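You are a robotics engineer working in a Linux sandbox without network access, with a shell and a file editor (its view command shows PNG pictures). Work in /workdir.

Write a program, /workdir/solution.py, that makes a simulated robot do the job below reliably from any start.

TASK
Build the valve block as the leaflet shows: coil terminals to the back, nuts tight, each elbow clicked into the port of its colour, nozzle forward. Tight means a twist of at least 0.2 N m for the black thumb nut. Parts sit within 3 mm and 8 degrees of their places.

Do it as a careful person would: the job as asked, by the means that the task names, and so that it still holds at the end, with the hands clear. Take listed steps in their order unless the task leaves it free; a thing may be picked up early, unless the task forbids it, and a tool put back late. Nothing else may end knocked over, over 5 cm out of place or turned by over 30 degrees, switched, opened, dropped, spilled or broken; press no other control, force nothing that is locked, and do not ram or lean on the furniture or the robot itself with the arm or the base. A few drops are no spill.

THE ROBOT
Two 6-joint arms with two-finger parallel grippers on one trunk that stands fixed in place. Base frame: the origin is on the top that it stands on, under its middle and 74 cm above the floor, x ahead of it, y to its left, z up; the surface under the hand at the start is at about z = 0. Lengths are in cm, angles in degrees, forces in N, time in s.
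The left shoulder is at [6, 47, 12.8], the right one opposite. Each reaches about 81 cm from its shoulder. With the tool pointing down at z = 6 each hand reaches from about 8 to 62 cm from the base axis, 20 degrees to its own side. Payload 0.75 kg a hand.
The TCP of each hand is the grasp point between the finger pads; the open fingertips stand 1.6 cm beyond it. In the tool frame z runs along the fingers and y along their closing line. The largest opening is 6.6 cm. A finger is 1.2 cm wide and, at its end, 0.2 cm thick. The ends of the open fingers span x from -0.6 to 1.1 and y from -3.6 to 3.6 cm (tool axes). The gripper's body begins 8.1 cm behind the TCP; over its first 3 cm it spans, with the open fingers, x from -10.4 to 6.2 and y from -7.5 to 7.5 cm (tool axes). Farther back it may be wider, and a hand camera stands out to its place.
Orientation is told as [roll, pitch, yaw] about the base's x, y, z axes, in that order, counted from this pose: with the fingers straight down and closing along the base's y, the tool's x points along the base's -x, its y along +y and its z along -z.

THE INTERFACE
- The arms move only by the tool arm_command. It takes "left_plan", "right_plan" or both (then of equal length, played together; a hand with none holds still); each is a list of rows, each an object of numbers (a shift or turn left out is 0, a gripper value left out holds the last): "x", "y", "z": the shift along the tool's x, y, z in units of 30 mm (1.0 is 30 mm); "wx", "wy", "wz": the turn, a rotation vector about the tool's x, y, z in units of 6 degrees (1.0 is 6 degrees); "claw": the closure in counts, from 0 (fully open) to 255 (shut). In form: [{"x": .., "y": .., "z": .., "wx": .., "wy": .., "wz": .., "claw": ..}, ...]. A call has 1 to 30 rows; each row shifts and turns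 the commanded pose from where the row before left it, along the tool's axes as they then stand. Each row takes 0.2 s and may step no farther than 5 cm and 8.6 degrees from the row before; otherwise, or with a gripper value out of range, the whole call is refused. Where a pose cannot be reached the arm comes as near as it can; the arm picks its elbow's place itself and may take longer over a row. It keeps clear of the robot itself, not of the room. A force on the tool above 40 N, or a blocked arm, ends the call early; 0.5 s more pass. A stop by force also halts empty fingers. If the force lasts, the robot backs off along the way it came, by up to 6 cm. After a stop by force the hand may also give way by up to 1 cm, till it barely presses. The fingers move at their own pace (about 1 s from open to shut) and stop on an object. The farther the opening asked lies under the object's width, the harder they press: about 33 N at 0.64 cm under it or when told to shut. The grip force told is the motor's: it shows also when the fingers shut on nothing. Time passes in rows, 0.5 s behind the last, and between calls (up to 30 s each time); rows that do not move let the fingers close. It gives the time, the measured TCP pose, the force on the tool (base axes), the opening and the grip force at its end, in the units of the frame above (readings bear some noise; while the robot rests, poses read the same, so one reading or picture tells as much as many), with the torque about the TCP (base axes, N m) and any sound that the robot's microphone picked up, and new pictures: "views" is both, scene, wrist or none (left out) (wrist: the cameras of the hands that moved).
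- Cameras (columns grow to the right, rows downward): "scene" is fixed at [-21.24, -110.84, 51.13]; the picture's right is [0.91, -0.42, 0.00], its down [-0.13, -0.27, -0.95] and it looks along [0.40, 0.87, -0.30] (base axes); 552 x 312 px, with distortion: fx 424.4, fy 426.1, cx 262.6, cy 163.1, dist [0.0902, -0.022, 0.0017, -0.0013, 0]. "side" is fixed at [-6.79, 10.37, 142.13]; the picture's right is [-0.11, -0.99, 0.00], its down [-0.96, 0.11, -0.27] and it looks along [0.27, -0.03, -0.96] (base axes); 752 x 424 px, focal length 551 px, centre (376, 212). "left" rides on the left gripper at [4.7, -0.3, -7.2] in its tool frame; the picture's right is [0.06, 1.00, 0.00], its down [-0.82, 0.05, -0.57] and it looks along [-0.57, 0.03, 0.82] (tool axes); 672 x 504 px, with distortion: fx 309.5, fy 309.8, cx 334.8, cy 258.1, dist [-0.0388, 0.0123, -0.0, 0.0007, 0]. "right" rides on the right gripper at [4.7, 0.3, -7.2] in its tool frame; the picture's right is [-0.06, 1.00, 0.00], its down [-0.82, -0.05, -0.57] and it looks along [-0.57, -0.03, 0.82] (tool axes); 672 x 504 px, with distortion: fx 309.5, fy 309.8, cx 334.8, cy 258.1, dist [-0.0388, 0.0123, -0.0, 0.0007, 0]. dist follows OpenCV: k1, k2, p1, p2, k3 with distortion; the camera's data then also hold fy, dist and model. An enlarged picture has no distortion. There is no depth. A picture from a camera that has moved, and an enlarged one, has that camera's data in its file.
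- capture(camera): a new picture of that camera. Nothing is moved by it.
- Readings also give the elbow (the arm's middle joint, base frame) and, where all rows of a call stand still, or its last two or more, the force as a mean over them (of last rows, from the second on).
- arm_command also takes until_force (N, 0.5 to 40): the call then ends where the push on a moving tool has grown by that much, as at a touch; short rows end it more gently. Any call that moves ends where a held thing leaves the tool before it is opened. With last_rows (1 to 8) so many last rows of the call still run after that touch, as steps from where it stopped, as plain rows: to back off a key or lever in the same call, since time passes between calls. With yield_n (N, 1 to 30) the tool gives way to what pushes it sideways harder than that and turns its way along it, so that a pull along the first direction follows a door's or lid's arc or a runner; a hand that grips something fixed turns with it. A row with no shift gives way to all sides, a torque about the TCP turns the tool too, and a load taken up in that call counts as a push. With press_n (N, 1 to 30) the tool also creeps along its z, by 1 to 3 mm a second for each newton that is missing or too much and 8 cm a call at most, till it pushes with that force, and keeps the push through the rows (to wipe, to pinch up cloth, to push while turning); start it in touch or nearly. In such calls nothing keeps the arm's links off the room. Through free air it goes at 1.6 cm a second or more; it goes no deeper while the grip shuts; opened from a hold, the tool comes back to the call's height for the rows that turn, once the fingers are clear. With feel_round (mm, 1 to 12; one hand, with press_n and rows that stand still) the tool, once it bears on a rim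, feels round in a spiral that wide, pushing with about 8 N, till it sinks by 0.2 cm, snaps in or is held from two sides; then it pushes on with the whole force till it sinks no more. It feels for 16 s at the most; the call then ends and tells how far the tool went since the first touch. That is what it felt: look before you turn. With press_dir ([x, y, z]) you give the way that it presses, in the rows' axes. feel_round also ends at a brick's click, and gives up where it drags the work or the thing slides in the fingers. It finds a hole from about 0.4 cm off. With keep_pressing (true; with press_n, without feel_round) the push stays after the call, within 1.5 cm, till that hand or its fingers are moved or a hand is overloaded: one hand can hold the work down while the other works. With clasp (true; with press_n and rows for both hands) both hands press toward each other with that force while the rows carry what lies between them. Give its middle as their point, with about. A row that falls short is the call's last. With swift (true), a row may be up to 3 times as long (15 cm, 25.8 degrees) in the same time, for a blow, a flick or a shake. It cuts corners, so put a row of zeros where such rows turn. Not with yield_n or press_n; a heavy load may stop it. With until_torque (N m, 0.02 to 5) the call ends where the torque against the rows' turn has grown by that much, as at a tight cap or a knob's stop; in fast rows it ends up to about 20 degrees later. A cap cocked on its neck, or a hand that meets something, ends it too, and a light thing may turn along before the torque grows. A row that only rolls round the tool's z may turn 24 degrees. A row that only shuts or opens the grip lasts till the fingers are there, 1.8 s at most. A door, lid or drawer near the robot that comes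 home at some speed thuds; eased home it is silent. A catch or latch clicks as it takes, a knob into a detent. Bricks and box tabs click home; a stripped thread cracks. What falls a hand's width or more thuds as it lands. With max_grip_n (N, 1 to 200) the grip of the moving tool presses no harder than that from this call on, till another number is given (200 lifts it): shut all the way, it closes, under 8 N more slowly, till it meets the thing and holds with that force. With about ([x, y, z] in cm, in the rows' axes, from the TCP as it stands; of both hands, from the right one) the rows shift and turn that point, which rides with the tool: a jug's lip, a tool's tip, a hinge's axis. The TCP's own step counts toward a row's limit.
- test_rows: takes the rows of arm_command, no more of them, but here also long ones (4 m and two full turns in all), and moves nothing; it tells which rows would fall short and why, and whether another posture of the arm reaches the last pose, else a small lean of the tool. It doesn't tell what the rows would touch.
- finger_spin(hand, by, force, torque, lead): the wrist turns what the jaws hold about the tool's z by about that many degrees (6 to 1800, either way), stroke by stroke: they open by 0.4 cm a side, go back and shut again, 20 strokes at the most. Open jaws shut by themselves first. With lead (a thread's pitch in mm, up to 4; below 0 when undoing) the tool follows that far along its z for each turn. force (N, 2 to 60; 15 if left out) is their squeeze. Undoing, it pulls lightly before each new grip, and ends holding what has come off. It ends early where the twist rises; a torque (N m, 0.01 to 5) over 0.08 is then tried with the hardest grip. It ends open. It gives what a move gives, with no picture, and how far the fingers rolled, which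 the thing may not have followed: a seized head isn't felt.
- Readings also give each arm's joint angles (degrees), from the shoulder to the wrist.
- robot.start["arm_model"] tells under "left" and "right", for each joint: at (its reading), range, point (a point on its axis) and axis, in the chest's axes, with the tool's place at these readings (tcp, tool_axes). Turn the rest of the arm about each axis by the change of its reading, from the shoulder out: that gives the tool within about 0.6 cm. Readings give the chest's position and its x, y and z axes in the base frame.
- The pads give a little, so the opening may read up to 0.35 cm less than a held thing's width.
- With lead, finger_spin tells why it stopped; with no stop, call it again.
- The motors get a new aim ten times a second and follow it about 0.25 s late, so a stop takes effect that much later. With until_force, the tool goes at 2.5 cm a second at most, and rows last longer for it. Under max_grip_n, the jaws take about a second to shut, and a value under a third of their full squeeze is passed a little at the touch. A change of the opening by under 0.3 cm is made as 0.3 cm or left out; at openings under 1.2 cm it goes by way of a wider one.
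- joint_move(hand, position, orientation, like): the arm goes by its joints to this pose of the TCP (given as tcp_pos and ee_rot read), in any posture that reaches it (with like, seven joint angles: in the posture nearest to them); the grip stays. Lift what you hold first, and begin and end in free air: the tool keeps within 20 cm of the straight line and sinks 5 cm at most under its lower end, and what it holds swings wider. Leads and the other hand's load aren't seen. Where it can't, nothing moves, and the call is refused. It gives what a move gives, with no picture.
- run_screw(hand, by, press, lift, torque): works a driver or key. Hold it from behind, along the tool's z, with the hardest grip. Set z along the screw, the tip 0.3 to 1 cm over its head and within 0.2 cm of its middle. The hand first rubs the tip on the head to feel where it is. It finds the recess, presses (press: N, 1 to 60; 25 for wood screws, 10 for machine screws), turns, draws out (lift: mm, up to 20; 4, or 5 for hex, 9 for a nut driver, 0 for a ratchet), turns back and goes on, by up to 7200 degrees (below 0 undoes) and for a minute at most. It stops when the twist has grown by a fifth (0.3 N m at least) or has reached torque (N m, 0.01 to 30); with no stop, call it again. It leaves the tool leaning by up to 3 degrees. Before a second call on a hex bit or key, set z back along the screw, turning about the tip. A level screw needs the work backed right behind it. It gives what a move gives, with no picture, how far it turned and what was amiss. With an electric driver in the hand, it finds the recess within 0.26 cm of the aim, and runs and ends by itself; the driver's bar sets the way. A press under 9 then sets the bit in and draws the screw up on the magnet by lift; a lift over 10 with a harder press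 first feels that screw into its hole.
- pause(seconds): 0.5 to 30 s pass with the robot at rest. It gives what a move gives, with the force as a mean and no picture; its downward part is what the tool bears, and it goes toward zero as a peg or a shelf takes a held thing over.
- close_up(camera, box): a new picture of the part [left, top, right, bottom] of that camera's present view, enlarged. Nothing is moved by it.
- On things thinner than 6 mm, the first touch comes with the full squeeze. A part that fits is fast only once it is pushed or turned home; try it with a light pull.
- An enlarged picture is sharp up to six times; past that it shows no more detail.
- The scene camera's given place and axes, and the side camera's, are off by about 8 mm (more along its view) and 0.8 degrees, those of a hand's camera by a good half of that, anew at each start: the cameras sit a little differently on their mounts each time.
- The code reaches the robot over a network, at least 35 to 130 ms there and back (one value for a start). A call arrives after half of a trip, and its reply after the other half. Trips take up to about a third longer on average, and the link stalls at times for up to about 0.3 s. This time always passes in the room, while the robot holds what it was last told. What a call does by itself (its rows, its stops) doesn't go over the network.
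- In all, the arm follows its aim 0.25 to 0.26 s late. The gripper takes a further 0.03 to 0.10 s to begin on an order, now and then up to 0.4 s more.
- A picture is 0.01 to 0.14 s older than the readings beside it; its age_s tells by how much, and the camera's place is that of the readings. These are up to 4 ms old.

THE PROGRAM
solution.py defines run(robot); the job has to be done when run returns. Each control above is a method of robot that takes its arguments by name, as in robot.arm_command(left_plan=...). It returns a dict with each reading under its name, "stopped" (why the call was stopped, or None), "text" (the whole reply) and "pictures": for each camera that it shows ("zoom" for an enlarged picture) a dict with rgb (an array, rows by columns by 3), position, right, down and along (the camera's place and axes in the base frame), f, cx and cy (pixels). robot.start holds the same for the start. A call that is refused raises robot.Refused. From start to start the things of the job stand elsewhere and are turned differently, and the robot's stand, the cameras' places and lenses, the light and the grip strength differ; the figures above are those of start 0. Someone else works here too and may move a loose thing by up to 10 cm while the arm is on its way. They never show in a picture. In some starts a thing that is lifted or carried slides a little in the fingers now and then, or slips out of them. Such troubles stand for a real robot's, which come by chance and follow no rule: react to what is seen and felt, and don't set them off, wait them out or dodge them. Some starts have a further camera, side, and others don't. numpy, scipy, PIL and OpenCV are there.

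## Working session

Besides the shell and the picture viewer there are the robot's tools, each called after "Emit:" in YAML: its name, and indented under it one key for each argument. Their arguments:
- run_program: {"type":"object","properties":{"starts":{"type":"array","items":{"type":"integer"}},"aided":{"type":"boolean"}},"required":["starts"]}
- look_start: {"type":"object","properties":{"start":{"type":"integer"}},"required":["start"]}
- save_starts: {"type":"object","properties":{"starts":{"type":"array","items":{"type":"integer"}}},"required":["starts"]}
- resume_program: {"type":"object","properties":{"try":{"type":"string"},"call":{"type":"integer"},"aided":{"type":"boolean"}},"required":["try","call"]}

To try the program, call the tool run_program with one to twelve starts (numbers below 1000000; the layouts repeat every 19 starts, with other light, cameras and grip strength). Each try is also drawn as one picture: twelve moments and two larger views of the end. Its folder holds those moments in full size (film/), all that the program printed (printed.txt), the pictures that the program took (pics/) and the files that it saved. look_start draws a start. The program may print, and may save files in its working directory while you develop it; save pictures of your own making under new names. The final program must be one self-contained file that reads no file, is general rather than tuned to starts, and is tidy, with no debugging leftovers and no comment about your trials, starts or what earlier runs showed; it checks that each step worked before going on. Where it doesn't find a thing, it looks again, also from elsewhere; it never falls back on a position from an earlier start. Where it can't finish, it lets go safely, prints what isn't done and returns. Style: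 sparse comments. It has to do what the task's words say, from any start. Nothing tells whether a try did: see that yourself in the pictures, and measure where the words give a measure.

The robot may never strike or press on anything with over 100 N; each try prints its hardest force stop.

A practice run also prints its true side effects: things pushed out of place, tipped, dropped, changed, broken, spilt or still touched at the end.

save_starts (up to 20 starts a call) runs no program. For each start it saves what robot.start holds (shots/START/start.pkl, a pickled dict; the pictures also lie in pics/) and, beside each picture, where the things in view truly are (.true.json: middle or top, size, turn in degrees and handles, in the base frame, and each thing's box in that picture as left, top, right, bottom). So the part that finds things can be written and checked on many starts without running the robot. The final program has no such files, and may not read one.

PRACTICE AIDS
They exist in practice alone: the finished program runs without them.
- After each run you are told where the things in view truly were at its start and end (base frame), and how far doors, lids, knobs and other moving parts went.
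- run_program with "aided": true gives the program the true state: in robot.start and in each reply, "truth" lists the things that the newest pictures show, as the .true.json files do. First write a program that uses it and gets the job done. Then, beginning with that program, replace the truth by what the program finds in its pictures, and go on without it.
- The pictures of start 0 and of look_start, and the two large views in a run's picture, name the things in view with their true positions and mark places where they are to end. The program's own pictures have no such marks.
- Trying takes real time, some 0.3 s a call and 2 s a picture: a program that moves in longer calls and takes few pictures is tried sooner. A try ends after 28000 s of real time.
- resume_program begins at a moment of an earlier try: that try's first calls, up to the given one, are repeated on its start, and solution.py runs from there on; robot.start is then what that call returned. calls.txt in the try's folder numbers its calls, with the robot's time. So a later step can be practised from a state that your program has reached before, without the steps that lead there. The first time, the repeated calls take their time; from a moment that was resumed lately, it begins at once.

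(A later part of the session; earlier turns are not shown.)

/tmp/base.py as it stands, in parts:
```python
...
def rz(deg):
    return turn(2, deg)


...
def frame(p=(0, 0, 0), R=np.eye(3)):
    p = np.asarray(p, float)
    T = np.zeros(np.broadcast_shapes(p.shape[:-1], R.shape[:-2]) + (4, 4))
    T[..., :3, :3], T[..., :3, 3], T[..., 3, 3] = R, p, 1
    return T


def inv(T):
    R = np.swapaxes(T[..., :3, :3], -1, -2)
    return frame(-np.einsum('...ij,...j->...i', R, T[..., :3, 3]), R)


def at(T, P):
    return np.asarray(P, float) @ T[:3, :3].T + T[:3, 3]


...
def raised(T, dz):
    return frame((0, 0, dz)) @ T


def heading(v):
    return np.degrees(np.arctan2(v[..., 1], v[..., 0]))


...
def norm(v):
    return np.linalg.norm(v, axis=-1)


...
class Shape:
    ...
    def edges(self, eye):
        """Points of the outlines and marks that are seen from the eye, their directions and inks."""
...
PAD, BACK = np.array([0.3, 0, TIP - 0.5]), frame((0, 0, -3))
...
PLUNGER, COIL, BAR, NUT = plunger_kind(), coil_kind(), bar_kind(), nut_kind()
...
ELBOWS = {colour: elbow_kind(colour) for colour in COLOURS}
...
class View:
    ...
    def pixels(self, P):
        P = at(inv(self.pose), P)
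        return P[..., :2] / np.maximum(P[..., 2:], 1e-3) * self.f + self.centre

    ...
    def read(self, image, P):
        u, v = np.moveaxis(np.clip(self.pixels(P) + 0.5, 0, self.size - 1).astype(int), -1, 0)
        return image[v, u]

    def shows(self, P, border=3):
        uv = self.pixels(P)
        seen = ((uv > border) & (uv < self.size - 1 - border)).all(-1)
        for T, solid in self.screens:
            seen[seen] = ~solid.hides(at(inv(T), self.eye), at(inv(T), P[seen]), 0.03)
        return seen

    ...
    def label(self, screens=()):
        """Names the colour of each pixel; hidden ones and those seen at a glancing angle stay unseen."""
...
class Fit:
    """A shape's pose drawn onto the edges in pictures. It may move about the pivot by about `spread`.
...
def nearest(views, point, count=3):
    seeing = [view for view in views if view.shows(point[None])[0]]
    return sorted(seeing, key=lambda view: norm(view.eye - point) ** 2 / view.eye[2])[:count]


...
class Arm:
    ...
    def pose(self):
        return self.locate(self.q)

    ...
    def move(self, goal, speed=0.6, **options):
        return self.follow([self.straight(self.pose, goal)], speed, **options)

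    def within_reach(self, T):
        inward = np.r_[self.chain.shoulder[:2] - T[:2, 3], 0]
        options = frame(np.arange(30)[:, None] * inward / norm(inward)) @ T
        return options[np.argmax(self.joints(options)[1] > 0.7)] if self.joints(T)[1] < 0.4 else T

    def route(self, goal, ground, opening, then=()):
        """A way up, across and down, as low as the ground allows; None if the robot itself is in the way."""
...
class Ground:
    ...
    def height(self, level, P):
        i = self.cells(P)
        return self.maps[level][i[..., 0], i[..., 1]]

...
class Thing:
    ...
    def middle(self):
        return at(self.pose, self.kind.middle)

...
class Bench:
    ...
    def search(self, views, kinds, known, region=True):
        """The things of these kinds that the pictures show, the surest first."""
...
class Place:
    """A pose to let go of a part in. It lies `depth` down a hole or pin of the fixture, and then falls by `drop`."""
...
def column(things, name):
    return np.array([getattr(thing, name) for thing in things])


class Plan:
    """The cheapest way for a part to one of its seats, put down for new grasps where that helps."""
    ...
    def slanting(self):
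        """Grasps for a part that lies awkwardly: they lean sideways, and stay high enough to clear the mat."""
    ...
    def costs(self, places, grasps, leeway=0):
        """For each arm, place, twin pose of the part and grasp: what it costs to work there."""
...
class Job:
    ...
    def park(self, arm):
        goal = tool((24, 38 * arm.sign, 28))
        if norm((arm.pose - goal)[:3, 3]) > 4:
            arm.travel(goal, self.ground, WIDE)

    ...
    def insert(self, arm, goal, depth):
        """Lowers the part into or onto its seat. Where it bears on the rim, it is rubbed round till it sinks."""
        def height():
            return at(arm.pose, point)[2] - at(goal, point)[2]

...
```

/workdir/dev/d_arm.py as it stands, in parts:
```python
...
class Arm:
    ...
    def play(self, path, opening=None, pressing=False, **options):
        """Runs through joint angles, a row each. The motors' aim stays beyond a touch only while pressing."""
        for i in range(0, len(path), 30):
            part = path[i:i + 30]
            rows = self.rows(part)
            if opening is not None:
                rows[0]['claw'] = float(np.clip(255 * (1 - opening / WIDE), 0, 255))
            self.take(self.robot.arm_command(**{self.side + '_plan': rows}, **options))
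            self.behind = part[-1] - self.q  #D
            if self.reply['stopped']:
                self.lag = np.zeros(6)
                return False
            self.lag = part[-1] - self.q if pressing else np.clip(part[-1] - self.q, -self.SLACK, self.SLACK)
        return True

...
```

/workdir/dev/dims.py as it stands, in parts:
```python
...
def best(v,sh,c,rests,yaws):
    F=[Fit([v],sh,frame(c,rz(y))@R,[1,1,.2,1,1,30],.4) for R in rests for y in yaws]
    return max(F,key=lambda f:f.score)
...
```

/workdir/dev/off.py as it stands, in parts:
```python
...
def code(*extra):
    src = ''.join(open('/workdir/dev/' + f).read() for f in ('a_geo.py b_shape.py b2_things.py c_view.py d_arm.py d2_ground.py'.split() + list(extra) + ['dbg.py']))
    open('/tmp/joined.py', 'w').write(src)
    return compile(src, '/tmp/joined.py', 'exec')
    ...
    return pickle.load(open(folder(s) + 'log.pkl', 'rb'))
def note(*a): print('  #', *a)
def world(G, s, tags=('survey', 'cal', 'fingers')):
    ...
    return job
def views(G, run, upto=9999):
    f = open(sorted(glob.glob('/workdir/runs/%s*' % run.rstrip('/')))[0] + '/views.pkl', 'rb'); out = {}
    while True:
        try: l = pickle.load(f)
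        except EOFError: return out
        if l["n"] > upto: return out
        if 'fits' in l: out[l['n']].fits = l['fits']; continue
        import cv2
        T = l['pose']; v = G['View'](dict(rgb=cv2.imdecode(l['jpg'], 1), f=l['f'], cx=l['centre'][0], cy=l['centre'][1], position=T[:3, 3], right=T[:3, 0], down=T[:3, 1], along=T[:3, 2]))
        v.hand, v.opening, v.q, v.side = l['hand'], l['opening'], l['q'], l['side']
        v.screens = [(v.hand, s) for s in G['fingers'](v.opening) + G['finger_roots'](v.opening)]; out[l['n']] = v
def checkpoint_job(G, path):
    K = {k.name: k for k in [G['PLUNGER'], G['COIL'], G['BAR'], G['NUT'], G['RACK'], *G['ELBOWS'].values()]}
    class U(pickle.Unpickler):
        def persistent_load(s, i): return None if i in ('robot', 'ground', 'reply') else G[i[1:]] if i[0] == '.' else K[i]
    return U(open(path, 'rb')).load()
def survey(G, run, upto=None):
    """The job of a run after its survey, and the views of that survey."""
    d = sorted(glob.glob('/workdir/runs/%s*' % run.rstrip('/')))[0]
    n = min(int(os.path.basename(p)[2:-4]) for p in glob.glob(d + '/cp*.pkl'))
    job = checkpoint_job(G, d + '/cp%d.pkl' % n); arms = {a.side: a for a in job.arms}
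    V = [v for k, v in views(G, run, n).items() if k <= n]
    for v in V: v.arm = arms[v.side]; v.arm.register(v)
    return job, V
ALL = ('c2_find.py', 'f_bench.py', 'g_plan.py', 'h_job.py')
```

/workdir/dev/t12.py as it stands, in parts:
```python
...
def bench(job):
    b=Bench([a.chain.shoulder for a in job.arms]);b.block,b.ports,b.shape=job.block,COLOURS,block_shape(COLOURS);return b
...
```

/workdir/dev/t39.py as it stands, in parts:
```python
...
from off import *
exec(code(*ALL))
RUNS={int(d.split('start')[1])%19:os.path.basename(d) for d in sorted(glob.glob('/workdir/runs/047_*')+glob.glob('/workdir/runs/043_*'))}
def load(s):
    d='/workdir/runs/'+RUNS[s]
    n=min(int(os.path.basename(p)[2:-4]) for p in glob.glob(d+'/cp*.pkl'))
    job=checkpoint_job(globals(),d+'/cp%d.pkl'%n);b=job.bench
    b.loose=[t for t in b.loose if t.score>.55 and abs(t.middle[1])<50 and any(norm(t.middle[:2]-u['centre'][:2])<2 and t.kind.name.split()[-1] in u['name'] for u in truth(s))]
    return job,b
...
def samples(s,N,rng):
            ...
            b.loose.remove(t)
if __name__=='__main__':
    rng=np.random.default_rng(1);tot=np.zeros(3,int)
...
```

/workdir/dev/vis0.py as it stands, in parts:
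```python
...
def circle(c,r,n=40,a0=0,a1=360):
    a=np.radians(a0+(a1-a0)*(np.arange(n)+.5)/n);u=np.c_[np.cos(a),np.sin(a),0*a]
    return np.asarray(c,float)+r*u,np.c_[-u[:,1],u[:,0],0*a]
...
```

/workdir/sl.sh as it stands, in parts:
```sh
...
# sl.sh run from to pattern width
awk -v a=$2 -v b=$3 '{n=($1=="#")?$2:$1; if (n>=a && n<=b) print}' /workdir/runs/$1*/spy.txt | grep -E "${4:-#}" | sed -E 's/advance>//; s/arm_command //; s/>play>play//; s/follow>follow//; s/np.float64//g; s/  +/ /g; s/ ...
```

```bash
cd /workdir/dev; cp bak/solution_051.py ../solution.py; cat > t41.py <<'E'
import pickle,re,collections
import numpy as np
o=pickle.load(open('/workdir/runs/052_start102/probe.pkl','rb'))
T=collections.defaultdict(dict)
for yaw,az,tilt,q,t in o:
    T[(tilt,az)][yaw]=('ok' if 'would fall short:' not in t else '..', q)
print(' '*26,' '.join('%4d'%y for y in range(-180,180,30)))
for k in sorted(T):
    q=list(T[k].values())[0][1]
    print('%3d %3d'%k,'%4d%4d%4d%4d%4d'%tuple(q[:5]),' '.join('%4s'%T[k].get(y,(' ',))[0] for y in range(-180,180,30)))
print(collections.Counter(re.sub(r'[-0-9.]+','N',t)[:110] for *_,t in o).most_common(6))
E
python3 t41.py
```

```text
                           -180 -150 -120  -90  -60  -30    0   30   60   90  120  150
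  0  90  105 -20 155   0  45   ..   ..   ..   ..   ..   ..   ..   ..   ..   ..   ..   ..
 15  90  113 -32 164 -10  34   ..   ..   ..   ..        ..   ..   ..   ..   ..   ..   ..
 15 110  103 -33 165   2  33   ..   ..   ..   ..   ..   ..   ..   ..   ..   ..   ..   ..
 15 130   94 -31 164  14  36   ..   ..   ..   ..   ..   ..   ..   ..   ..   ..   ..   ..
 15 150   88 -27 161  20  40   ..   ..   ..   ..   ..   ..   ..   ..   ..   ..   ..   ..
 15 170   86 -22 158  21  44   ..   ..   ..   ..   ..   ..   ..   ..   ..   ..   ..   ..
 15 190   86 -18 155  19  48   ..   ..   ..   ..   ..   ..   ..   ..   ..   ..   ..   ..
 15 210   88 -14 152  16  51   ..   ..   ..   ..   ..   ..   ..   ..   ..   ..   ..   ..
 15 230   92 -11 149  12  54   ..   ..   ..        ..   ..   ..   ..   ..   ..   ..   ..
 15 250   96  -9 147   8  55   ..   ..   ..        ..   ..   ..   ..   ..   ..   ..   ..
 15 270  101  -8 146   3  57   ..   ..   ..   ..   ..   ..   ..   ..   ..   ..   ..   ..
 30  90  130 -41 173 -39  30   ..   ..   ..   ..   ..   ..   ..   ..   ..   ..   ..   ..
 30 110   97 -46 175  15  23   ..   ..   ..   ..   ..   ..   ..   ..   ..   ..   ..   ..
 30 130   72 -37 172  44  36   ..   ..   ..   ..   ..   ..   ..   ..   ..   ..   ..   ..
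 30 150   65 -25 166  44  45   ..        ..   ..   ..   ..   ..   ..   ..   ..   ..   ..
 30 170   66 -16 159  38  51   ..   ..   ..   ..   ..   ..   ..   ..   ok   ..   ..   ..
 30 190   70  -9 153  31  56   ..   ..   ..   ok   ..   ..   ..   ..   ok   ok   ok   ..
 30 210   77  -4 147  24  60   ..   ..        ok   ok   ok   ok   ok   ok   ok   ok   ..
 30 230   84   0 143  18  64   ..   ..   ..   ..   ..   ..   ..   ..   ..   ..   ..   ..
 30 250   91   1 139  11  67   ..   ..   ..        ..   ..   ..   ..   ..   ..   ..   ..
 30 270   99   3 137   5  68   ..   ..   ..        ..   ..   ..   ..   ..   ..   ..   ..
 40 130   46 -28 175  61  46                            ..   ..   ..   ..   ..   ..   ..
 40 150   49 -17 167  53  52   ..   ..   ..   ..   ..   ..   ..   ..   ..   ..   ..   ..
 40 170   55  -8 159  44  57   ..   ..   ..   ..   ..   ..   ..   ..   ..   ..   ..   ..
 40 190   63  -2 151  35  62   ..   ..   ok   ok   ..   ..   ..   ..   ok   ok   ok   ..
 40 210   71   3 144  27  67   ok   ok   ..   ok   ok   ok   ok   ok   ok   ok   ok   ok
 40 230   80   6 138  20  71   ..   ..   ..   ..   ..   ..   ..   ..   ..   ..   ..   ..
 40 250   89   9 134  12  74   ..   ..   ..   ..   ..   ..   ..   ..   ..   ..   ..   ..
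 40 270   98  11 132   5  76   ..   ..   ..        ..   ..   ..   ..   ..   ..   ..   ..
 50 150   37  -4 167  56  58   ..   ..   ..   ..   ..   ..   ..   ..   ..   ..   ..   ..
 50 170   47   1 157  46  62   ..   ..   ..   ..   ..   ..   ..   ..   ..   ..   ..   ..
 50 190   57   6 148  37  68   ..        ok   ..   ..   ..   ..   ..   ok   ok   ok   ..
 50 210   67  11 141  29  73   ok   ok   ok   ok   ok   ok   ok   ok   ok   ok   ok   ok
 50 230   77  14 134  21  77   ..   ..        ok   ..   ok   ..   ..   ..   ..   ..   ..
 50 250   87  17 129  13  81   ..   ..   ..   ..   ..   ..   ..   ..   ..   ..   ..   ..
 50 270   97  18 127   6  83   ..   ..   ..        ..   ..   ..   ..   ..   ..   ..   ..
 60 130   11  12 175  66  56                            ..   ..   ..   ..               
 60 150   29   9 166  56  62   ..   ..   ..   ..   ..   ..   ..   ..   ..   ..   ..     
 60 170   41  12 155  47  67        ..   ..   ..   ..   ..   ..   ..   ..   ..   ..   ..
 60 190   53  15 146  38  73   ok   ..   ok   ..   ..   ..   ok   ok   ok   ok   ok   ok
 60 210   65  19 137  30  79   ok   ok   ok   ok   ok   ok   ok   ok   ok   ok   ok   ok
 60 230   76  22 130  22  84   ok   ok        ok   ok   ok   ok   ok   ok   ok   ok   ok
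 60 250   86  24 125  14  88   ..   ..   ..   ..   ..   ..   ..   ..   ..   ..   ..   ..
 60 270   97  26 122   6  90   ..   ..   ..        ..   ..   ..   ..   ..   ..   ..   ..
[("right hand would fall short: row N, N, N (row N: the arm would meet the robot's body; short by N cm and N degr", 135), ("right hand would fall short: row N, N, N, N (row N: the arm would meet the robot's body; short by N cm and N d", 111), ("right hand would fall short: row N (row N: the arm would meet the robot's body; short by N cm and N degrees; n", 98), ('every row is in reach', 78), ("right hand would fall short: row N, N (row N: the arm would meet the robot's body; short by N cm and N degrees", 57), ("right hand would fall short: row N, N, N, N, N (row N: the arm would meet the robot's body; short by N cm and ", 12)]
```

```bash
cd /workdir; cat dev/x8.py | cut -c1-200; for r in 049_start1 050_start4 050_start5 050_start11 050_start16 050_start12 050_start8; do echo == $r; grep -h LANDED runs/$r/spy.txt | sed -E 's/ +/ /g; s/# //; s/LANDED //' | cut -c1-130; done
```

```text
_put0 = Job.put
_rng = np.random.default_rng()
def _put(self, arm, plan, seats=True):
    kind = plan.kind
    place, pose = next(plan.destinations(arm, seats))
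    self.n = getattr(self, 'n', {})
    if place.final: self.n[kind] = self.n.get(kind, 0) + 1
    drop = {PLUNGER: self.n.get(kind) in (2, 4), COIL: self.n.get(kind) in (2, 4), BAR: False, NUT: True}.get(kind, True)
    if not place.final or not drop:
        return _put0(self, arm, plan, seats)
    back = (plan.thing.middle - pose[:3, 3]) * (1, 1, 0)
    back *= max(_rng.uniform(-1, 4), 0) / (norm(back) + 1e-6)
    hover = raised(frame(back) @ pose, place.depth + 1.5)
    z = self.ground.height(2, at(hover, kind.points)).max() + 1 - at(hover, kind.points)[:, 2].min()
    hover = raised(hover, max(z, 0))
    arm.travel(hover @ arm.load.hand, self.ground)
    arm.grip(arm.load.width + 1.5)
    arm.load = arm.last_seen = None
    arm.move(arm.pose @ BACK)
    ns, seen = [], {}
    _cap = self.robot.capture
    for y in (-6, 0, 6):
        self.view(at(self.bench.block, (-1, y, 3)), 20)
        ns.append(SPY.n)
        for t in self.robot.capture(camera='left')['truth'] + self.robot.capture(camera='right')['truth']:
            if kind.name.split()[-1] in t['name'] and kind.name.split()[0] in t['name']:
                seen[tuple(t['centre'])] = t
    old = self.n.setdefault('old', [])
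    for c, t in seen.items():
        p = at(inv(self.bench.block), c)
        if abs(p[0]) < 12 and abs(p[1]) < 22 and all(norm(np.array(c) - o) > 0.6 for o in old + [b.middle for b in self.bench.built + self.bench.loose]):
            old.append(np.array(c))
            note('LANDED', kind.name, ns, 'from', at(inv(self.bench.block), hover[:3, 3]), 'at', p, 'tilt', t['tilt'], 'yaw', t['yaw'], t['foot_top_z'])
    _P(open('drop%d.pkl' % ns[0], 'wb')).dump(self)
    self.ghosts = getattr(self, 'ghosts', []) + [(kind, place.pose)]
Job.put = _put
_vac = Bench.vacancies
def _build(self):
    self.ghosts = []
    Bench.vacancies = lambda b, kind: [s for s in _vac(b, kind) if all(k is not kind or norm(s.pose[:3, 3] - T[:3, 3]) > 1 for k, T in self.ghosts)]
    for kind in PLUNGER, COIL, BAR, NUT, *ELBOWS.values():
        self.attempt(self.fit_all, [kind])
Job.build = _build
== 049_start1
 152 plunger [138, 143, 150] from [-1.29 2.83 7.2 ] at [-1.6 2.93 4.4 ] tilt 0 yaw 114.0 [3.0, 5.7]
 219 plunger [205, 210, 217] from [ 0.78 -3.61 7.2 ] at [ 5.39 -3.97 0.5 ] tilt 90 yaw 52.0 [0.0, 1.1]
 285 coil [271, 276, 283] from [-1.15 8.75 9.4 ] at [-1.6 9.23 4.4 ] tilt 0 yaw -88.0 [3.0, 5.8]
 355 coil [341, 346, 353] from [-0.07 -2.25 7.2 ] at [-7.61 -6.77 1.4 ] tilt 90 yaw 71.0 [0.0, 2.8]
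== 050_start4
 143 plunger [131, 136, 141] from [0.14 3.2 7.2 ] at [-1.37 1.8 3.5 ] tilt 90 yaw -53.0 [2.8, 4.2]
 205 plunger [191, 198, 203] from [ 0.87 -4.48 7.2 ] at [ 6.62 -4.12 0.5 ] tilt 90 yaw 83.0 [-0.2, 1.2]
 347 coil [333, 340, 345] from [0.62 5.55 7.2 ] at [9.24 6.87 1.7 ] tilt 90 yaw 18.0 [0.0, 3.3]
 456 coil [442, 449, 454] from [0.42 6.27 7.2 ] at [0.84 6.79 5. ] tilt 2 yaw -89.0 [3.5, 6.4]
 456 coil [442, 449, 454] from [0.42 6.27 7.2 ] at [0.64 6.59 7.8 ] tilt 2 yaw -88.0 [6.3, 9.2]
 1836 nut [1822, 1829, 1834] from [ -0.55 -10.26 9.9 ] at [ -7.5 -10.38 0.8 ] tilt 0 yaw -145.0 [0.0, 1.5]
 1878 nut [1864, 1871, 1876] from [0.86 9.6 9.9 ] at [-2.55 7. 3.8 ] tilt 180 yaw -127.0 [3.0, 4.5]
 2069 yellow elbow [2055, 2062, 2067] from [-2.45 2. 5.9 ] at [-7.65 8.02 0.8 ] tilt 90 yaw 91.0 [0.0, 1.6]
 2134 green elbow [2120, 2127, 2132] from [-2.28 -2.58 9.1 ] at [-10.57 -0.68 1.6 ] tilt 90 yaw -105.0 [0.0, 3.2]
 2213 blue elbow [2199, 2206, 2211] from [-1.43 -9.03 10.8 ] at [-10.69 -6.78 0.8 ] tilt 90 yaw 113.0 [0.0, 1.6]
== 050_start5
 156 plunger [142, 149, 154] from [1.12 2.63 7.2 ] at [5.57 3.89 0.5 ] tilt 90 yaw -134.0 [-0.1, 1.1]
 219 plunger [207, 212, 217] from [ 2.42 -3.09 7.2 ] at [ 7.29 -10.92 0.5 ] tilt 90 yaw -79.0 [-0.1, 1.2]
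 286 coil [272, 279, 284] from [-0.69 3.75 7.2 ] at [-7.62 4.17 1.4 ] tilt 180 yaw -85.0 [0.0, 2.8]
 353 coil [341, 346, 351] from [ 0.06 -4.72 7.2 ] at [-3.07 -4.26 4.7 ] tilt 90 yaw -90.0 [3.0, 6.3]
 485 nut [471, 478, 483] from [-1.43 -9.22 9.9 ] at [-2.19 -8.77 3.8 ] tilt 180 yaw 46.0 [3.0, 4.5]
 521 nut [507, 514, 519] from [0.27 8.14 9.9 ] at [0.3 8.42 7.8 ] tilt 34 yaw -10.0 [6.2, 9.3]
 614 red elbow [600, 607, 612] from [-2.77 2.86 5.9 ] at [-3.13 2.94 4.7 ] tilt 0 yaw -90.0 [3.0, 6.3]
 677 yellow elbow [663, 670, 675] from [-2.12 0.72 9.1 ] at [-9.55 -1.22 1.6 ] tilt 90 yaw -38.0 [0.0, 3.2]
 755 green elbow [741, 748, 753] from [-1.45 -4.84 9.1 ] at [-2.07 -3.77 5.2 ] tilt 63 yaw -144.0 [3.0, 7.5]
 822 blue elbow [808, 815, 820] from [-1.36 -8.58 10.8 ] at [-11.82 -13.61 0.8 ] tilt 90 yaw -106.0 [0.0, 1.6]
== 050_start11
 151 plunger [137, 142, 149] from [-1.79 7.03 7.2 ] at [-1.82 7.13 4.4 ] tilt 0 yaw 15.0 [3.0, 5.7]
 230 plunger [216, 221, 228] from [ 0.86 -6. 7.2 ] at [-9.56 -6.81 0.5 ] tilt 90 yaw 170.0 [-0.2, 1.2]
 363 coil [349, 354, 361] from [ 0.86 -5.91 7.2 ] at [ 5.34 -6.53 1.9 ] tilt 160 yaw -93.0 [0.0, 3.8]
 430 nut [416, 421, 428] from [ -0.31 -12.95 9.9 ] at [ 0.18 -14.76 0.9 ] tilt 10 yaw -147.0 [-0.2, 1.9]
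 467 nut [453, 458, 465] from [2.17 6.51 9.9 ] at [1.58 6.75 7.5 ] tilt 0 yaw -57.0 [6.7, 8.2]
 531 red elbow [517, 522, 529] from [-2.45 6. 8.2 ] at [-2.8 1.63 3.8 ] tilt 90 yaw -88.0 [3.0, 4.6]
 614 yellow elbow [600, 605, 612] from [-1.96 0.09 9.1 ] at [-2.88 -2.67 3.8 ] tilt 90 yaw 104.0 [3.0, 4.6]
 752 blue elbow [738, 743, 750] from [-2.22 -6.54 9.1 ] at [ -7.74 -10.4 0.8 ] tilt 90 yaw 104.0 [0.0, 1.6]
== 050_start16
 145 plunger [133, 138, 143] from [0.86 2. 7.2 ] at [-0.99 -3.25 3.5 ] tilt 90 yaw -50.0 [2.8, 4.2]
 209 plunger [197, 202, 207] from [ 4.54 -4.7 7.2 ] at [ 4.61 -4.86 1.4 ] tilt 0 yaw 176.0 [0.0, 2.7]
 274 coil [262, 267, 272] from [-0.1 7.86 9.4 ] at [-3.27 7.85 4.7 ] tilt 90 yaw -85.0 [3.0, 6.3]
 367 coil [355, 360, 365] from [ 3.17 -1.94 7.2 ] at [ 5.61 -1.66 1.6 ] tilt 78 yaw -122.0 [-0.3, 3.5]
 1194 nut [1182, 1187, 1192] from [0.86 9.6 9.9 ] at [0.73 9.64 8. ] tilt 0 yaw 80.0 [7.3, 8.8]
 1276 red elbow [1262, 1269, 1274] from [-2.36 5.6 5.9 ] at [-6.18 4.06 1. ] tilt 90 yaw 20.0 [0.0, 2.0]
 1362 yellow elbow [1348, 1355, 1360] from [-1.89 -0.21 8.2 ] at [-9.79 -2.64 1.6 ] tilt 90 yaw -40.0 [0.0, 3.2]
 1397 green elbow [1383, 1390, 1395] from [-2.45 -2. 5.9 ] at [-5.58 1.16 1.6 ] tilt 125 yaw 178.0 [-0.4, 3.6]
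 1432 blue elbow [1418, 1425, 1430] from [-1.09 -9.21 10.8 ] at [-8.4 -5.84 0.8 ] tilt 90 yaw 85.0 [0.0, 1.6]
== 050_start12
 148 plunger [134, 139, 146] from [-2.78 -4.88 7.2 ] at [-7.31 -1.38 0.5 ] tilt 90 yaw -124.0 [-0.1, 1.1]
 214 plunger [200, 205, 212] from [ 0.86 -1.17 7.2 ] at [-0.61 1.62 3.5 ] tilt 90 yaw -134.0 [2.9, 4.1]
 340 coil [326, 331, 338] from [ 0.86 -6. 7.2 ] at [10.68 -7.9 1.4 ] tilt 0 yaw -123.0 [0.0, 2.8]
 456 coil [442, 447, 454] from [-2.4 -1.45 7.2 ] at [-2.01 -1.28 5.1 ] tilt 6 yaw -78.0 [3.5, 6.7]
 2107 nut [2093, 2098, 2105] from [ 0.43 -10.27 9.9 ] at [ 0.37 -15.49 0.8 ] tilt 0 yaw 173.0 [0.0, 1.5]
 2151 nut [2137, 2142, 2149] from [0.86 9.6 9.9 ] at [8. 7.6 1.4] tilt 90 yaw 46.0 [-0.5, 3.3]
 2232 red elbow [2218, 2223, 2230] from [-1.75 3.66 8.2 ] at [-3.81 3.02 4.5 ] tilt 87 yaw -180.0 [3.4, 5.6]
 3025 green elbow [3011, 3016, 3023] from [-2.24 -2.71 5.9 ] at [-4.51 -2.68 1.1 ] tilt 64 yaw -96.0 [-1.2, 3.5]
 3102 blue elbow [3088, 3093, 3100] from [-2.44 -6.03 5.9 ] at [-9.62 -7.87 0.8 ] tilt 90 yaw -3.0 [0.0, 1.6]
== 050_start8
 154 plunger [142, 147, 152] from [-0.19 5.27 7.2 ] at [-0.95 4.36 3.5 ] tilt 90 yaw 170.0 [2.8, 4.2]
 222 plunger [210, 215, 220] from [ 0.52 -5.34 7.2 ] at [-3.71 -3.12 3.5 ] tilt 91 yaw -124.0 [2.9, 4.1]
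 296 coil [284, 289, 294] from [0.88 4.19 7.2 ] at [0.75 4.04 7.2 ] tilt 0 yaw -91.0 [5.8, 8.6]
 394 coil [382, 387, 392] from [0.28 1.07 7.2 ] at [0.93 2.04 4.4 ] tilt 0 yaw -93.0 [3.0, 5.8]
 394 coil [382, 387, 392] from [0.28 1.07 7.2 ] at [0.53 1.44 7.2 ] tilt 0 yaw -90.0 [5.8, 8.6]
 1475 nut [1463, 1468, 1473] from [ 0.23 -13.45 9.9 ] at [ -0.32 -15.75 0.8 ] tilt 0 yaw -88.0 [0.0, 1.5]
 1562 nut [1550, 1555, 1560] from [0.82 8.38 9.9 ] at [0.29 8.15 6.2 ] tilt 118 yaw 179.0 [4.5, 7.8]
 1636 red elbow [1624, 1629, 1634] from [-1.79 3.45 8.2 ] at [-2.65 3.57 4.7 ] tilt 0 yaw -90.0 [3.0, 6.3]
 1696 yellow elbow [1684, 1689, 1694] from [-2.19 1.14 5.9 ] at [-2.77 1.37 4.7 ] tilt 0 yaw -90.0 [3.0, 6.3]
 1775 green elbow [1763, 1768, 1773] from [-2.13 -2.94 5.9 ] at [-2.81 -2.83 4.7 ] tilt 0 yaw -90.0 [3.0, 6.3]
 1854 blue elbow [1842, 1847, 1852] from [-1.07 -9.32 10.8 ] at [-8.05 -6.88 0.8 ] tilt 90 yaw 63.0 [0.0, 1.6]
```

```bash
cd /workdir/runs; for f in 0[2-4]*/spy.txt; do case $f in 04[89]*|050*) continue;; esac; grep -nE "slipped out|left the|no longer|leaves the|has left" $f | grep -v "^[0-9]*:   #" | head -2 | sed -E "s|^|$f |; s/advance>//; s/arm_command //" | cut -c1-330; done
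```

```text
023_start1/spy.txt 19:169 272.4 put>travel>follow>play {'left_plan': 30} [14.14, 31.37, 13.86] [0.7, 1.7, -35.8] [-0.3, -0.9, -0.2] 0.0 left joints allow a turn about the tool's z of: [200.0, -140.0] | stopped in row 10 (left hand): the held thing left the tool; the commanded pose is now the measured one
029_start1/spy.txt 183:432 745.8 put>run_down>roll {'left_plan': 27, 'until_torque': 0.1, 'max_grip_n': 10} [32.21, 9.94, 10.51] [-3.6, -1.3, -158.9] [0.5, -1.6, 1.3] 0.0 left joints allow a turn about the tool's z of: [70.0, -280.0] | stopped in row 22 (left hand): the held thing left the tool; the commanded pose is now the mea
032_start1/spy.txt 85:462 783.0 put>tighten>roll {'left_plan': 29, 'until_torque': 0.1, 'max_grip_n': 10} [32.01, 9.8, 9.69] [0.6, 1.3, -29.9] [0.4, -1.7, 0.1] 0.0 stopped in row 14 (left hand): the held thing left the tool; the commanded pose is now the measured one
033_start0/spy.txt 259:206 294.0 pick>move>follow>follow>play>play {'left_plan': 4} [38.48, 38.37, 6.19] [0.8, -8.6, 75.3] [-1.0, 0.0, -2.2] 0.0 stopped in row 4 (left hand): the held thing left the tool; the commanded pose is now the measured one
034_start7/spy.txt 109:169 218.6 pick>move>follow>follow>play>play {'left_plan': 4} [42.52, -1.4, 6.19] [0.8, -22.7, -65.2] [3.0, -3.5, 0.6] 0.0 stopped in row 4 (left hand): the held thing left the tool; the commanded pose is now the measured one
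036_start6/spy.txt 540:422 600.5 put>travel>follow>follow>play>play {'left_plan': 21} [17.84, 31.06, 9.57] [11.1, 40.2, 65.9] [0.5, -0.1, 2.2] 0.0 stopped in row 17 (left hand): the held thing left the tool; the commanded pose is now the measured one
037_start18/spy.txt 198:164 223.1 put>release>move>follow>follow>play>play {'left_plan': 5} [22.36, 1.29, 9.34] [0.8, 3.1, -15.9] [-0.2, -1.1, -3.0] 1.34 stopped in row 3 (left hand): the held thing left the tool; the commanded pose is now the measured one
038_start15/spy.txt 169:147 213.3 build>fit_all>attempt>put>release>move>follow>follow>play>play {'left_plan': 4} [27.36, 8.06, 9.84] [-1.0, 3.0, -13.7] [0.0, -0.4, -2.3] 1.35 stopped in row 3 (left hand): the held thing left the tool; the commanded pose is now the measured one
038_start16/spy.txt 166:144 205.3 build>fit_all>attempt>put>release>move>follow>follow>play>play {'left_plan': 5} [37.37, 7.52, 9.13] [-1.8, -6.4, -13.5] [0.3, 0.3, -3.2] 1.36 stopped in row 3 (left hand): the held thing left the tool; the commanded pose is now the measured one
038_start16/spy.txt 339:268 370.5 build>fit_all>attempt>put>travel>follow>follow>play>play {'left_plan': 29} [27.62, 40.85, 12.57] [-1.8, -0.7, -95.2] [0.6, 1.4, -2.7] 0.0 stopped in row 5 (left hand): the held thing left the tool; the commanded pose is now the measured one
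038_start3/spy.txt 638:486 727.6 build><genexpr>>attempt>tighten>screw>roll {'left_plan': 29, 'until_torque': 0.26} [40.59, -0.22, 8.43] [3.6, 2.5, 178.0] [-2.8, -1.9, 0.7] 0.0 stopped in row 26 (left hand): the held thing left the tool; the commanded pose is now the measured one
038_start3/spy.txt 695:537 831.1 build><genexpr>>attempt>tighten>screw>roll {'left_plan': 29, 'until_torque': 0.23500000000000001} [40.78, -0.7, 9.68] [-6.3, 0.8, 47.7] [-2.5, -0.5, 2.6] 0.0 stopped in row 6 (left hand): the held thing left the tool; the commanded pose is now the measured one
043_start22/spy.txt 661:491 775.6 build><genexpr>>attempt>tighten>screw>roll {'left_plan': 29, 'until_torque': 0.26} [40.93, 0.09, 8.89] [-3.4, -4.3, -5.4] [0.1, -2.7, 1.0] 0.0 stopped in row 11 (left hand): the held thing left the tool; the commanded pose is now the measured one
047_start38/spy.txt 561:442 643.3 build>fit_all>attempt>put>travel>follow>follow>play>play {'left_plan': 12} [41.87, 2.71, 11.62] [-1.5, -5.4, -94.7] [-1.3, 0.7, -0.1] 0.0 stopped in row 12 (left hand): the held thing left the tool; the commanded pose is now the measured one
```

```bash
cd /workdir/dev; cat > c3_stray.py <<'E'
def edge_maps(view):
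    """For eight directions across it: how clearly an edge runs near each pixel."""
    logs = np.log(view.rgb + 15)
    slopes = np.stack([cv2.Sobel(logs, -1, *order, scale=1 / 8) for order in ((1, 0), (0, 1))], -1)
    slope = np.take_along_axis(slopes, norm(slopes).argmax(2)[..., None, None], 2)[:, :, 0]
    strength, angle = np.clip(norm(slope) / 0.04 - 0.2, 0, 1), np.radians(heading(slope))
    maps = [cv2.dilate(np.float32(strength * np.cos(angle - k * np.pi / 8) ** 8), np.ones((3, 3))) for k in range(8)]
    return cv2.GaussianBlur(np.dstack(maps), (0, 0), 1)


def edge_match(kind, views, spots):
    """The poses in which a part's outline, standing on one of these spots, fits the pictures best."""
    maps, found = [edge_maps(view) for view in views], []
    for look in kind.looks:
        for (rest, _), yaw in itertools.product(look.rests, look.turns):
            T, total, count = frame(R=rz(yaw)) @ rest, 0, 0
            for view, image in zip(views, maps):
                P, D, _ = kind.shape.edges(at(inv(T), view.eye - spots.mean(0)))
                P, D = (at(T, X[::len(P) // 40 + 1]) for X in (P, P + 0.01 * D))
                way = heading(view.pixels(spots.mean(0) + D) - view.pixels(spots.mean(0) + P))
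                u, v = np.moveaxis(np.clip(view.pixels(spots[:, None] + P) + 0.5, 0, view.size - 1).astype(int), -1, 0)
                seen = view.labels[v, u] > 0
                total += (image[v, u, np.int32(np.round(way / 22.5) + 4) % 8] * seen).mean(1)
                count += seen.mean(1)
            score = total / (count + 0.5)
            found.append((score.max(), frame(spots[score.argmax()]) @ T))
    return [pose for _, pose in sorted(found, key=lambda pair: -pair[0])]
E
cat > t42.py <<'E'
from off import *
import re as _re
exec(code(*ALL,'c3_stray.py'))
K={k.name:k for k in [PLUNGER,COIL,BAR,NUT,*ELBOWS.values()]}
def cases(run):
    d='/workdir/runs/'+run;V=views(globals(),run+'/');past=[]
    for l in open(d+'/spy.txt'):
        m=_re.search(r'LANDED (.*?) \[(\d+), (\d+), (\d+)\] from \[.*?\] at \[(.*?)\] tilt (\d+) yaw (\S+)',l)
        if not m: continue
        kind=K[m[1]];ns=[int(m[i]) for i in (2,3,4)];p=np.array(m[5].split(),float)
        job=checkpoint_job(globals(),d+'/drop%d.pkl'%ns[0]);past.append((kind,p,int(m[6])))
        yield job,kind,[V[n] for n in ns],ns,list(past)
def find(bench,kind,vs):
    screens=[(bench.block,s) for s in bench.shape.solids]+[(t.pose,s) for t in bench.built for s in t.kind.shape.solids]
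    for v in vs:
        v.screens=v.screens+screens;v.label();v.labels[[0,-1]]=0;v.labels[:,[0,-1]]=0
    ground=bench.ground();poses=[]
    for y in (-10,0,10):
        spots=at(bench.block,list(itertools.product(np.arange(-7,7,.2),np.arange(y-5,y+5,.2),[0])))
        spots[:,2]=ground.height(0,spots)
        poses+=edge_match(kind,vs,spots)[:6]
    fits=[Fit(vs,kind.shape,T,[.3,.3,.3,8,8,8],.3) for T in poses]
    return sorted(fits,key=lambda f:-f.score*f.count/(f.count+30))
if __name__=='__main__':
  for run in sys.argv[1:]:
    for job,kind,vs,ns,past in cases(run):
        _,p,tilt=past[-1]
        if abs(p[0])>7 or abs(p[1])>15: continue
        t0=time.time();b=job.bench;fits=find(b,kind,vs)
        def err(f): return min(norm(at(inv(b.block),at(f.pose,kind.middle))-q) for k,q,_ in past if k is kind)
        good=[f for f in fits if err(f)<.8];bad=[f for f in fits if err(f)>=.8]
        print(run[4:],ns[0],kind.name,p.round(1),tilt,'| best err %.1f'%err(fits[0]),'good',['%.2f/%d t%d'%(f.score,f.count,np.degrees(np.arccos(f.pose[2,2]))) for f in good[:1]],'bad',['%.2f/%d'%(f.score,f.count) for f in bad[:1]],'%.0fs'%(time.time()-t0),flush=True)
        for f in fits[:1]:
            im=[]
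            for v in vs[1:2]:
                a=np.ascontiguousarray(v.raw).copy();P=at(f.pose,kind.shape.edges(at(inv(f.pose),v.eye))[0])
                for u in v.pixels(P[v.shows(P)]): cv2.circle(a,tuple(np.round(u*16).astype(int).tolist()),8,(255,0,255),-1,cv2.LINE_AA,4)
                cv2.imwrite('/tmp/s_%s_%d.png'%(run[9:],ns[0]),a[...,::-1])
E
export OMP_NUM_THREADS=1; (timeout 570 python3 t42.py 049_start1 050_start4 050_start5 050_start11 > /tmp/o1 2>&1 & timeout 570 python3 t42.py 050_start16 050_start12 050_start8 > /tmp/o2 2>&1; wait); cat /tmp/o1 /tmp/o2
```

```text
start1 138 plunger [-1.6  2.9  4.4] 0 | best err 12.2 good ['0.63/947 t0'] bad ['0.67/404'] 13s
start1 205 plunger [ 5.4 -4.   0.5] 90 | best err 0.3 good ['0.64/947 t0'] bad ['0.67/312'] 13s
start1 271 coil [-1.6  9.2  4.4] 0 | best err 0.1 good ['0.64/921 t0'] bad ['0.24/993'] 41s
start4 131 plunger [-1.4  1.8  3.5] 90 | best err 0.1 good ['0.69/742 t88'] bad ['0.66/389'] 6s
start4 191 plunger [ 6.6 -4.1  0.5] 90 | best err 0.1 good ['0.69/681 t85'] bad ['0.61/605'] 6s
start4 442 coil [0.8 6.8 5. ] 2 | best err 2.5 good ['0.31/637 t85'] bad ['0.55/733'] 18s
start4 442 coil [0.6 6.6 7.8] 2 | best err 0.3 good ['0.55/733 t2'] bad ['0.30/868'] 19s
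start4 1864 nut [-2.6  7.   3.8] 180 | best err 1.1 good ['0.43/710 t1'] bad ['0.74/267'] 3s
start5 142 plunger [5.6 3.9 0.5] 90 | best err 11.4 good ['0.47/788 t97'] bad ['0.49/646'] 6s
start5 341 coil [-3.1 -4.3  4.7] 90 | best err 0.3 good ['0.62/611 t90'] bad ['0.28/887'] 19s
start5 471 nut [-2.2 -8.8  3.8] 180 | best err 0.4 good ['0.52/801 t0'] bad ['0.21/775'] 3s
start5 507 nut [0.3 8.4 7.8] 34 | best err 0.4 good ['0.50/801 t1'] bad ['0.21/801'] 4s
start5 600 red elbow [-3.1  2.9  4.7] 0 | best err 3.2 good ['0.31/411 t176'] bad ['0.41/288'] 17s
start5 741 green elbow [-2.1 -3.8  5.2] 63 | best err 6.1 good [] bad ['0.19/344'] 16s
start11 137 plunger [-1.8  7.1  4.4] 0 | best err 0.2 good ['0.61/830 t0'] bad ['0.56/526'] 7s
start11 349 coil [ 5.3 -6.5  1.9] 160 | best err 0.5 good ['0.29/976 t3'] bad ['0.25/1007'] 21s
start11 416 nut [  0.2 -14.8   0.9] 10 | best err 0.3 good ['0.68/430 t9'] bad ['0.21/534'] 4s
start11 453 nut [1.6 6.8 7.5] 0 | best err 0.3 good ['0.62/426 t6'] bad ['0.13/801'] 3s
start11 517 red elbow [-2.8  1.6  3.8] 90 | best err 0.1 good ['0.81/519 t87'] bad ['0.81/381'] 18s
start16 133 plunger [-1.  -3.2  3.5] 90 | best err 0.1 good ['0.90/559 t90'] bad ['0.71/602'] 13s
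start16 197 plunger [ 4.6 -4.9  1.4] 0 | best err 0.1 good ['0.88/568 t90'] bad ['0.66/608'] 11sbash: 11757 Killed                     timeout 570 python3 t42.py 050_start16 050_start12 050_start8 > /tmp/o2 2>&1
```

```bash
cd /workdir/dev; python3 - <<'E'
s=open('off.py').read()
s=s.replace("def views(G, run, upto=9999):","def views(G, run, upto=9999, only=None):").replace("        if 'fits' in l: out","        if only is not None and l['n'] not in only: continue\n        if 'fits' in l: out")
open('off.py','w').write(s)
s=open('t42.py').read()
s=s.replace("V=views(globals(),run+'/');past=[]","past=[];global REF;REF=survey(globals(),run+'/')[1]")
s=s.replace("        yield job,kind,[V[n] for n in ns]","        if abs(p[0])>7 or abs(p[1])>15: continue\n        V=views(globals(),run+'/',ns[2],ns)\n        yield job,kind,[V[n] for n in ns]")
s=s.replace("    return sorted(fits,key=lambda f:-f.score*f.count/(f.count+30))","""    for f in fits:
        f.ref=Fit(nearest(REF,f.pose[:3,3]),kind.shape,f.pose,[.1,.1,.1,1,1,1],.15).score
    return sorted(fits,key=lambda f:-(f.score-f.ref)*f.count/(f.count+100))""")
s=s.replace("'%.2f/%d t%d'%(f.score,f.count,","'%.2f-%.2f/%d t%d'%(f.score,f.ref,f.count,").replace("'%.2f/%d'%(f.score,f.count)","'%.2f-%.2f/%d'%(f.score,f.ref,f.count)")
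open('t42.py','w').write(s)
E
export OMP_NUM_THREADS=1; (timeout 570 python3 t42.py 049_start1 050_start4 050_start5 050_start11 > /tmp/o1 2>&1 & timeout 570 python3 t42.py 050_start16 050_start12 050_start8 > /tmp/o2 2>&1; wait); cat /tmp/o1 /tmp/o2
```

```text
start1 138 plunger [-1.6  2.9  4.4] 0 | best err 0.2 good ['0.63-0.11/947 t0'] bad ['0.67-0.35/404'] 9s
start1 205 plunger [ 5.4 -4.   0.5] 90 | best err 0.3 good ['0.64-0.11/947 t0'] bad ['0.65-0.36/379'] 8s
start1 271 coil [-1.6  9.2  4.4] 0 | best err 0.1 good ['0.64-0.04/921 t0'] bad ['0.24-0.10/993'] 26s
start4 131 plunger [-1.4  1.8  3.5] 90 | best err 0.1 good ['0.69-0.12/742 t88'] bad ['0.61-0.29/347'] 13s
start4 191 plunger [ 6.6 -4.1  0.5] 90 | best err 0.1 good ['0.69-0.11/681 t85'] bad ['0.42-0.12/843'] 8s
start4 442 coil [0.8 6.8 5. ] 2 | best err 2.5 good ['0.31-0.05/687 t85'] bad ['0.55-0.05/733'] 29s
start4 442 coil [0.6 6.6 7.8] 2 | best err 0.3 good ['0.55-0.05/733 t2'] bad ['0.26-0.07/956'] 39s
start4 1864 nut [-2.6  7.   3.8] 180 | best err 1.1 good ['0.43-0.05/710 t1'] bad ['0.74-0.00/267'] 5s
start5 142 plunger [5.6 3.9 0.5] 90 | best err 0.3 good ['0.47-0.05/788 t97'] bad ['0.47-0.15/622'] 9s
start5 341 coil [-3.1 -4.3  4.7] 90 | best err 0.3 good ['0.62-0.12/611 t90'] bad ['0.28-0.09/887'] 35s
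start5 471 nut [-2.2 -8.8  3.8] 180 | best err 0.4 good ['0.52-0.04/801 t0'] bad ['0.21-0.08/775'] 6s
start5 507 nut [0.3 8.4 7.8] 34 | best err 0.4 good ['0.50-0.06/801 t1'] bad ['0.19-0.02/798'] 7s
start5 600 red elbow [-3.1  2.9  4.7] 0 | best err 0.5 good ['0.31-0.06/411 t176'] bad ['0.24-0.04/450'] 31s
start5 741 green elbow [-2.1 -3.8  5.2] 63 | best err 9.3 good [] bad ['0.11-0.03/299'] 31s
start11 137 plunger [-1.8  7.1  4.4] 0 | best err 0.2 good ['0.61-0.09/830 t0'] bad ['0.55-0.23/723'] 11s
start11 349 coil [ 5.3 -6.5  1.9] 160 | best err 0.6 good ['0.26-0.05/1027 t90'] bad ['0.25-0.10/1007'] 35s
start11 416 nut [  0.2 -14.8   0.9] 10 | best err 0.3 good ['0.68-0.05/430 t9'] bad ['0.21-0.08/534'] 6s
start11 453 nut [1.6 6.8 7.5] 0 | best err 0.1 good ['0.60-0.06/801 t0'] bad ['0.13-0.07/712'] 6s
start11 517 red elbow [-2.8  1.6  3.8] 90 | best err 0.1 good ['0.81-0.01/519 t87'] bad ['0.81-0.02/381'] 26s
start11 600 yellow elbow [-2.9 -2.7  3.8] 90 | best err 0.2 good ['0.77-0.02/623 t89'] bad ['0.74-0.04/449'] 26s
start16 133 plunger [-1.  -3.2  3.5] 90 | best err 0.1 good ['0.90-0.11/559 t90'] bad ['0.68-0.27/602'] 11s
start16 197 plunger [ 4.6 -4.9  1.4] 0 | best err 0.1 good ['0.88-0.11/568 t90'] bad ['0.48-0.12/444'] 8s
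start16 262 coil [-3.3  7.8  4.7] 90 | best err 0.2 good ['0.63-0.08/736 t90'] bad ['0.30-0.09/933'] 27s
start16 355 coil [ 5.6 -1.7  1.6] 78 | best err 0.3 good ['0.54-0.09/716 t93'] bad ['0.29-0.09/953'] 24s
start16 1182 nut [0.7 9.6 8. ] 0 | best err 12.7 good [] bad ['0.30-0.02/624'] 4s
start16 1262 red elbow [-6.2  4.1  1. ] 90 | best err 0.2 good ['0.88-0.00/400 t89'] bad ['0.86-0.00/299'] 19s
start16 1383 green elbow [-5.6  1.2  1.6] 125 | best err 0.7 good ['0.48-0.03/519 t175'] bad ['0.10-0.02/522'] 23s
start12 200 plunger [-0.6  1.6  3.5] 90 | best err 0.1 good ['0.66-0.15/676 t91'] bad ['0.49-0.18/831'] 11s
start12 442 coil [-2.  -1.3  5.1] 6 | best err 0.4 good ['0.61-0.06/1068 t7'] bad ['0.19-0.08/908'] 26s
start12 2218 red elbow [-3.8  3.   4.5] 87 | best err 0.4 good ['0.83-0.06/573 t88'] bad ['0.74-0.06/442'] 23s
start12 3011 green elbow [-4.5 -2.7  1.1] 64 | best err 2.2 good [] bad ['0.40-0.06/458'] 18s
start8 142 plunger [-1.   4.4  3.5] 90 | best err 0.2 good ['0.82-0.12/602 t88'] bad ['0.47-0.21/307'] 8s
start8 210 plunger [-3.7 -3.1  3.5] 91 | best err 0.2 good ['0.81-0.12/603 t87'] bad ['0.44-0.24/692'] 14s
start8 284 coil [0.8 4.  7.2] 0 | best err 3.2 good [] bad ['0.23-0.06/748'] 26s
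start8 382 coil [0.9 2.  4.4] 0 | best err 2.7 good [] bad ['0.48-0.09/969'] 35s
start8 382 coil [0.5 1.4 7.2] 0 | best err 0.3 good ['0.48-0.09/969 t1'] bad ['0.19-0.06/782'] 32s
start8 1550 nut [0.3 8.2 6.2] 118 | best err 2.9 good [] bad ['0.24-0.05/360'] 6s
start8 1624 red elbow [-2.6  3.6  4.7] 0 | best err 0.6 good ['0.65-0.00/540 t176'] bad ['0.21-0.00/432'] 26s
start8 1684 yellow elbow [-2.8  1.4  4.7] 0 | best err 0.6 good ['0.68-0.07/469 t174'] bad ['0.51-0.08/452'] 22s
start8 1763 green elbow [-2.8 -2.8  4.7] 0 | best err 4.4 good [] bad ['0.55-0.03/540'] 21s
```

```bash
cd /workdir/dev; cat > x10.py <<'E'

import sys, glob, os, json, pickle
sys.path.insert(0, '/workdir/dev')
def run(robot):
    G = globals()
    exec(open('/workdir/dev/off.py').read().replace('def note', 'def _n'), G)
    exec(open('/workdir/dev/t39.py').read().split('exec(code(*ALL))')[1].split("if __name__")[0], G)
    me = Job(robot)
    for arm in me.arms:
        arm.move(arm.within_reach(raised(arm.pose, 2))); me.park(arm)
    rng = np.random.default_rng(2); n = 0; out = []
    for s in sorted(RUNS):
        for job, b, t in samples(s, 6, rng):
            n += 1
            if min(norm((t.middle - p)[:2]) for p in b.shoulders) > 27 and t.middle[0] > 6: continue
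            p = Plan.__new__(Plan); p.arms, p.bench, p.thing, p.kind, p.used = me.arms, b, t, t.kind, []
            p.ground = b.ground(t); g = [g for g in t.kind.grasps if g.lifts] + list(p.slanting())
            c = p.costs([Place(t.pose, near=True)], g)[:, 0] + column(g, 'cost'); ground = b.ground(floor=3)
            k, res = 0, 'none'
            for i in np.argsort(c, None)[:60]:
                a, tw, j = np.unravel_index(i, c.shape)
                if not np.isfinite(c[a, tw, j]): break
                H = t.pose @ t.kind.twins[tw] @ g[j].hand; k += 1; res = 'refused'
                if me.arms[a].route(H @ BACK, ground, g[j].width + 1, [H]) is not None: res = 'ok'; break
            out.append((s, t.kind.name, t.pose, res, k))
            if res != 'ok' or k > 12: print(s, t.kind.name.split()[-1], t.middle[:2].round().tolist(), res, k, end='; ')
    print(n, len(out)); pickle.dump(out, open('reach.pkl', 'wb'))
E
cat /tmp/base.py x10.py > ../solution.py
```

```text
(no output)
```

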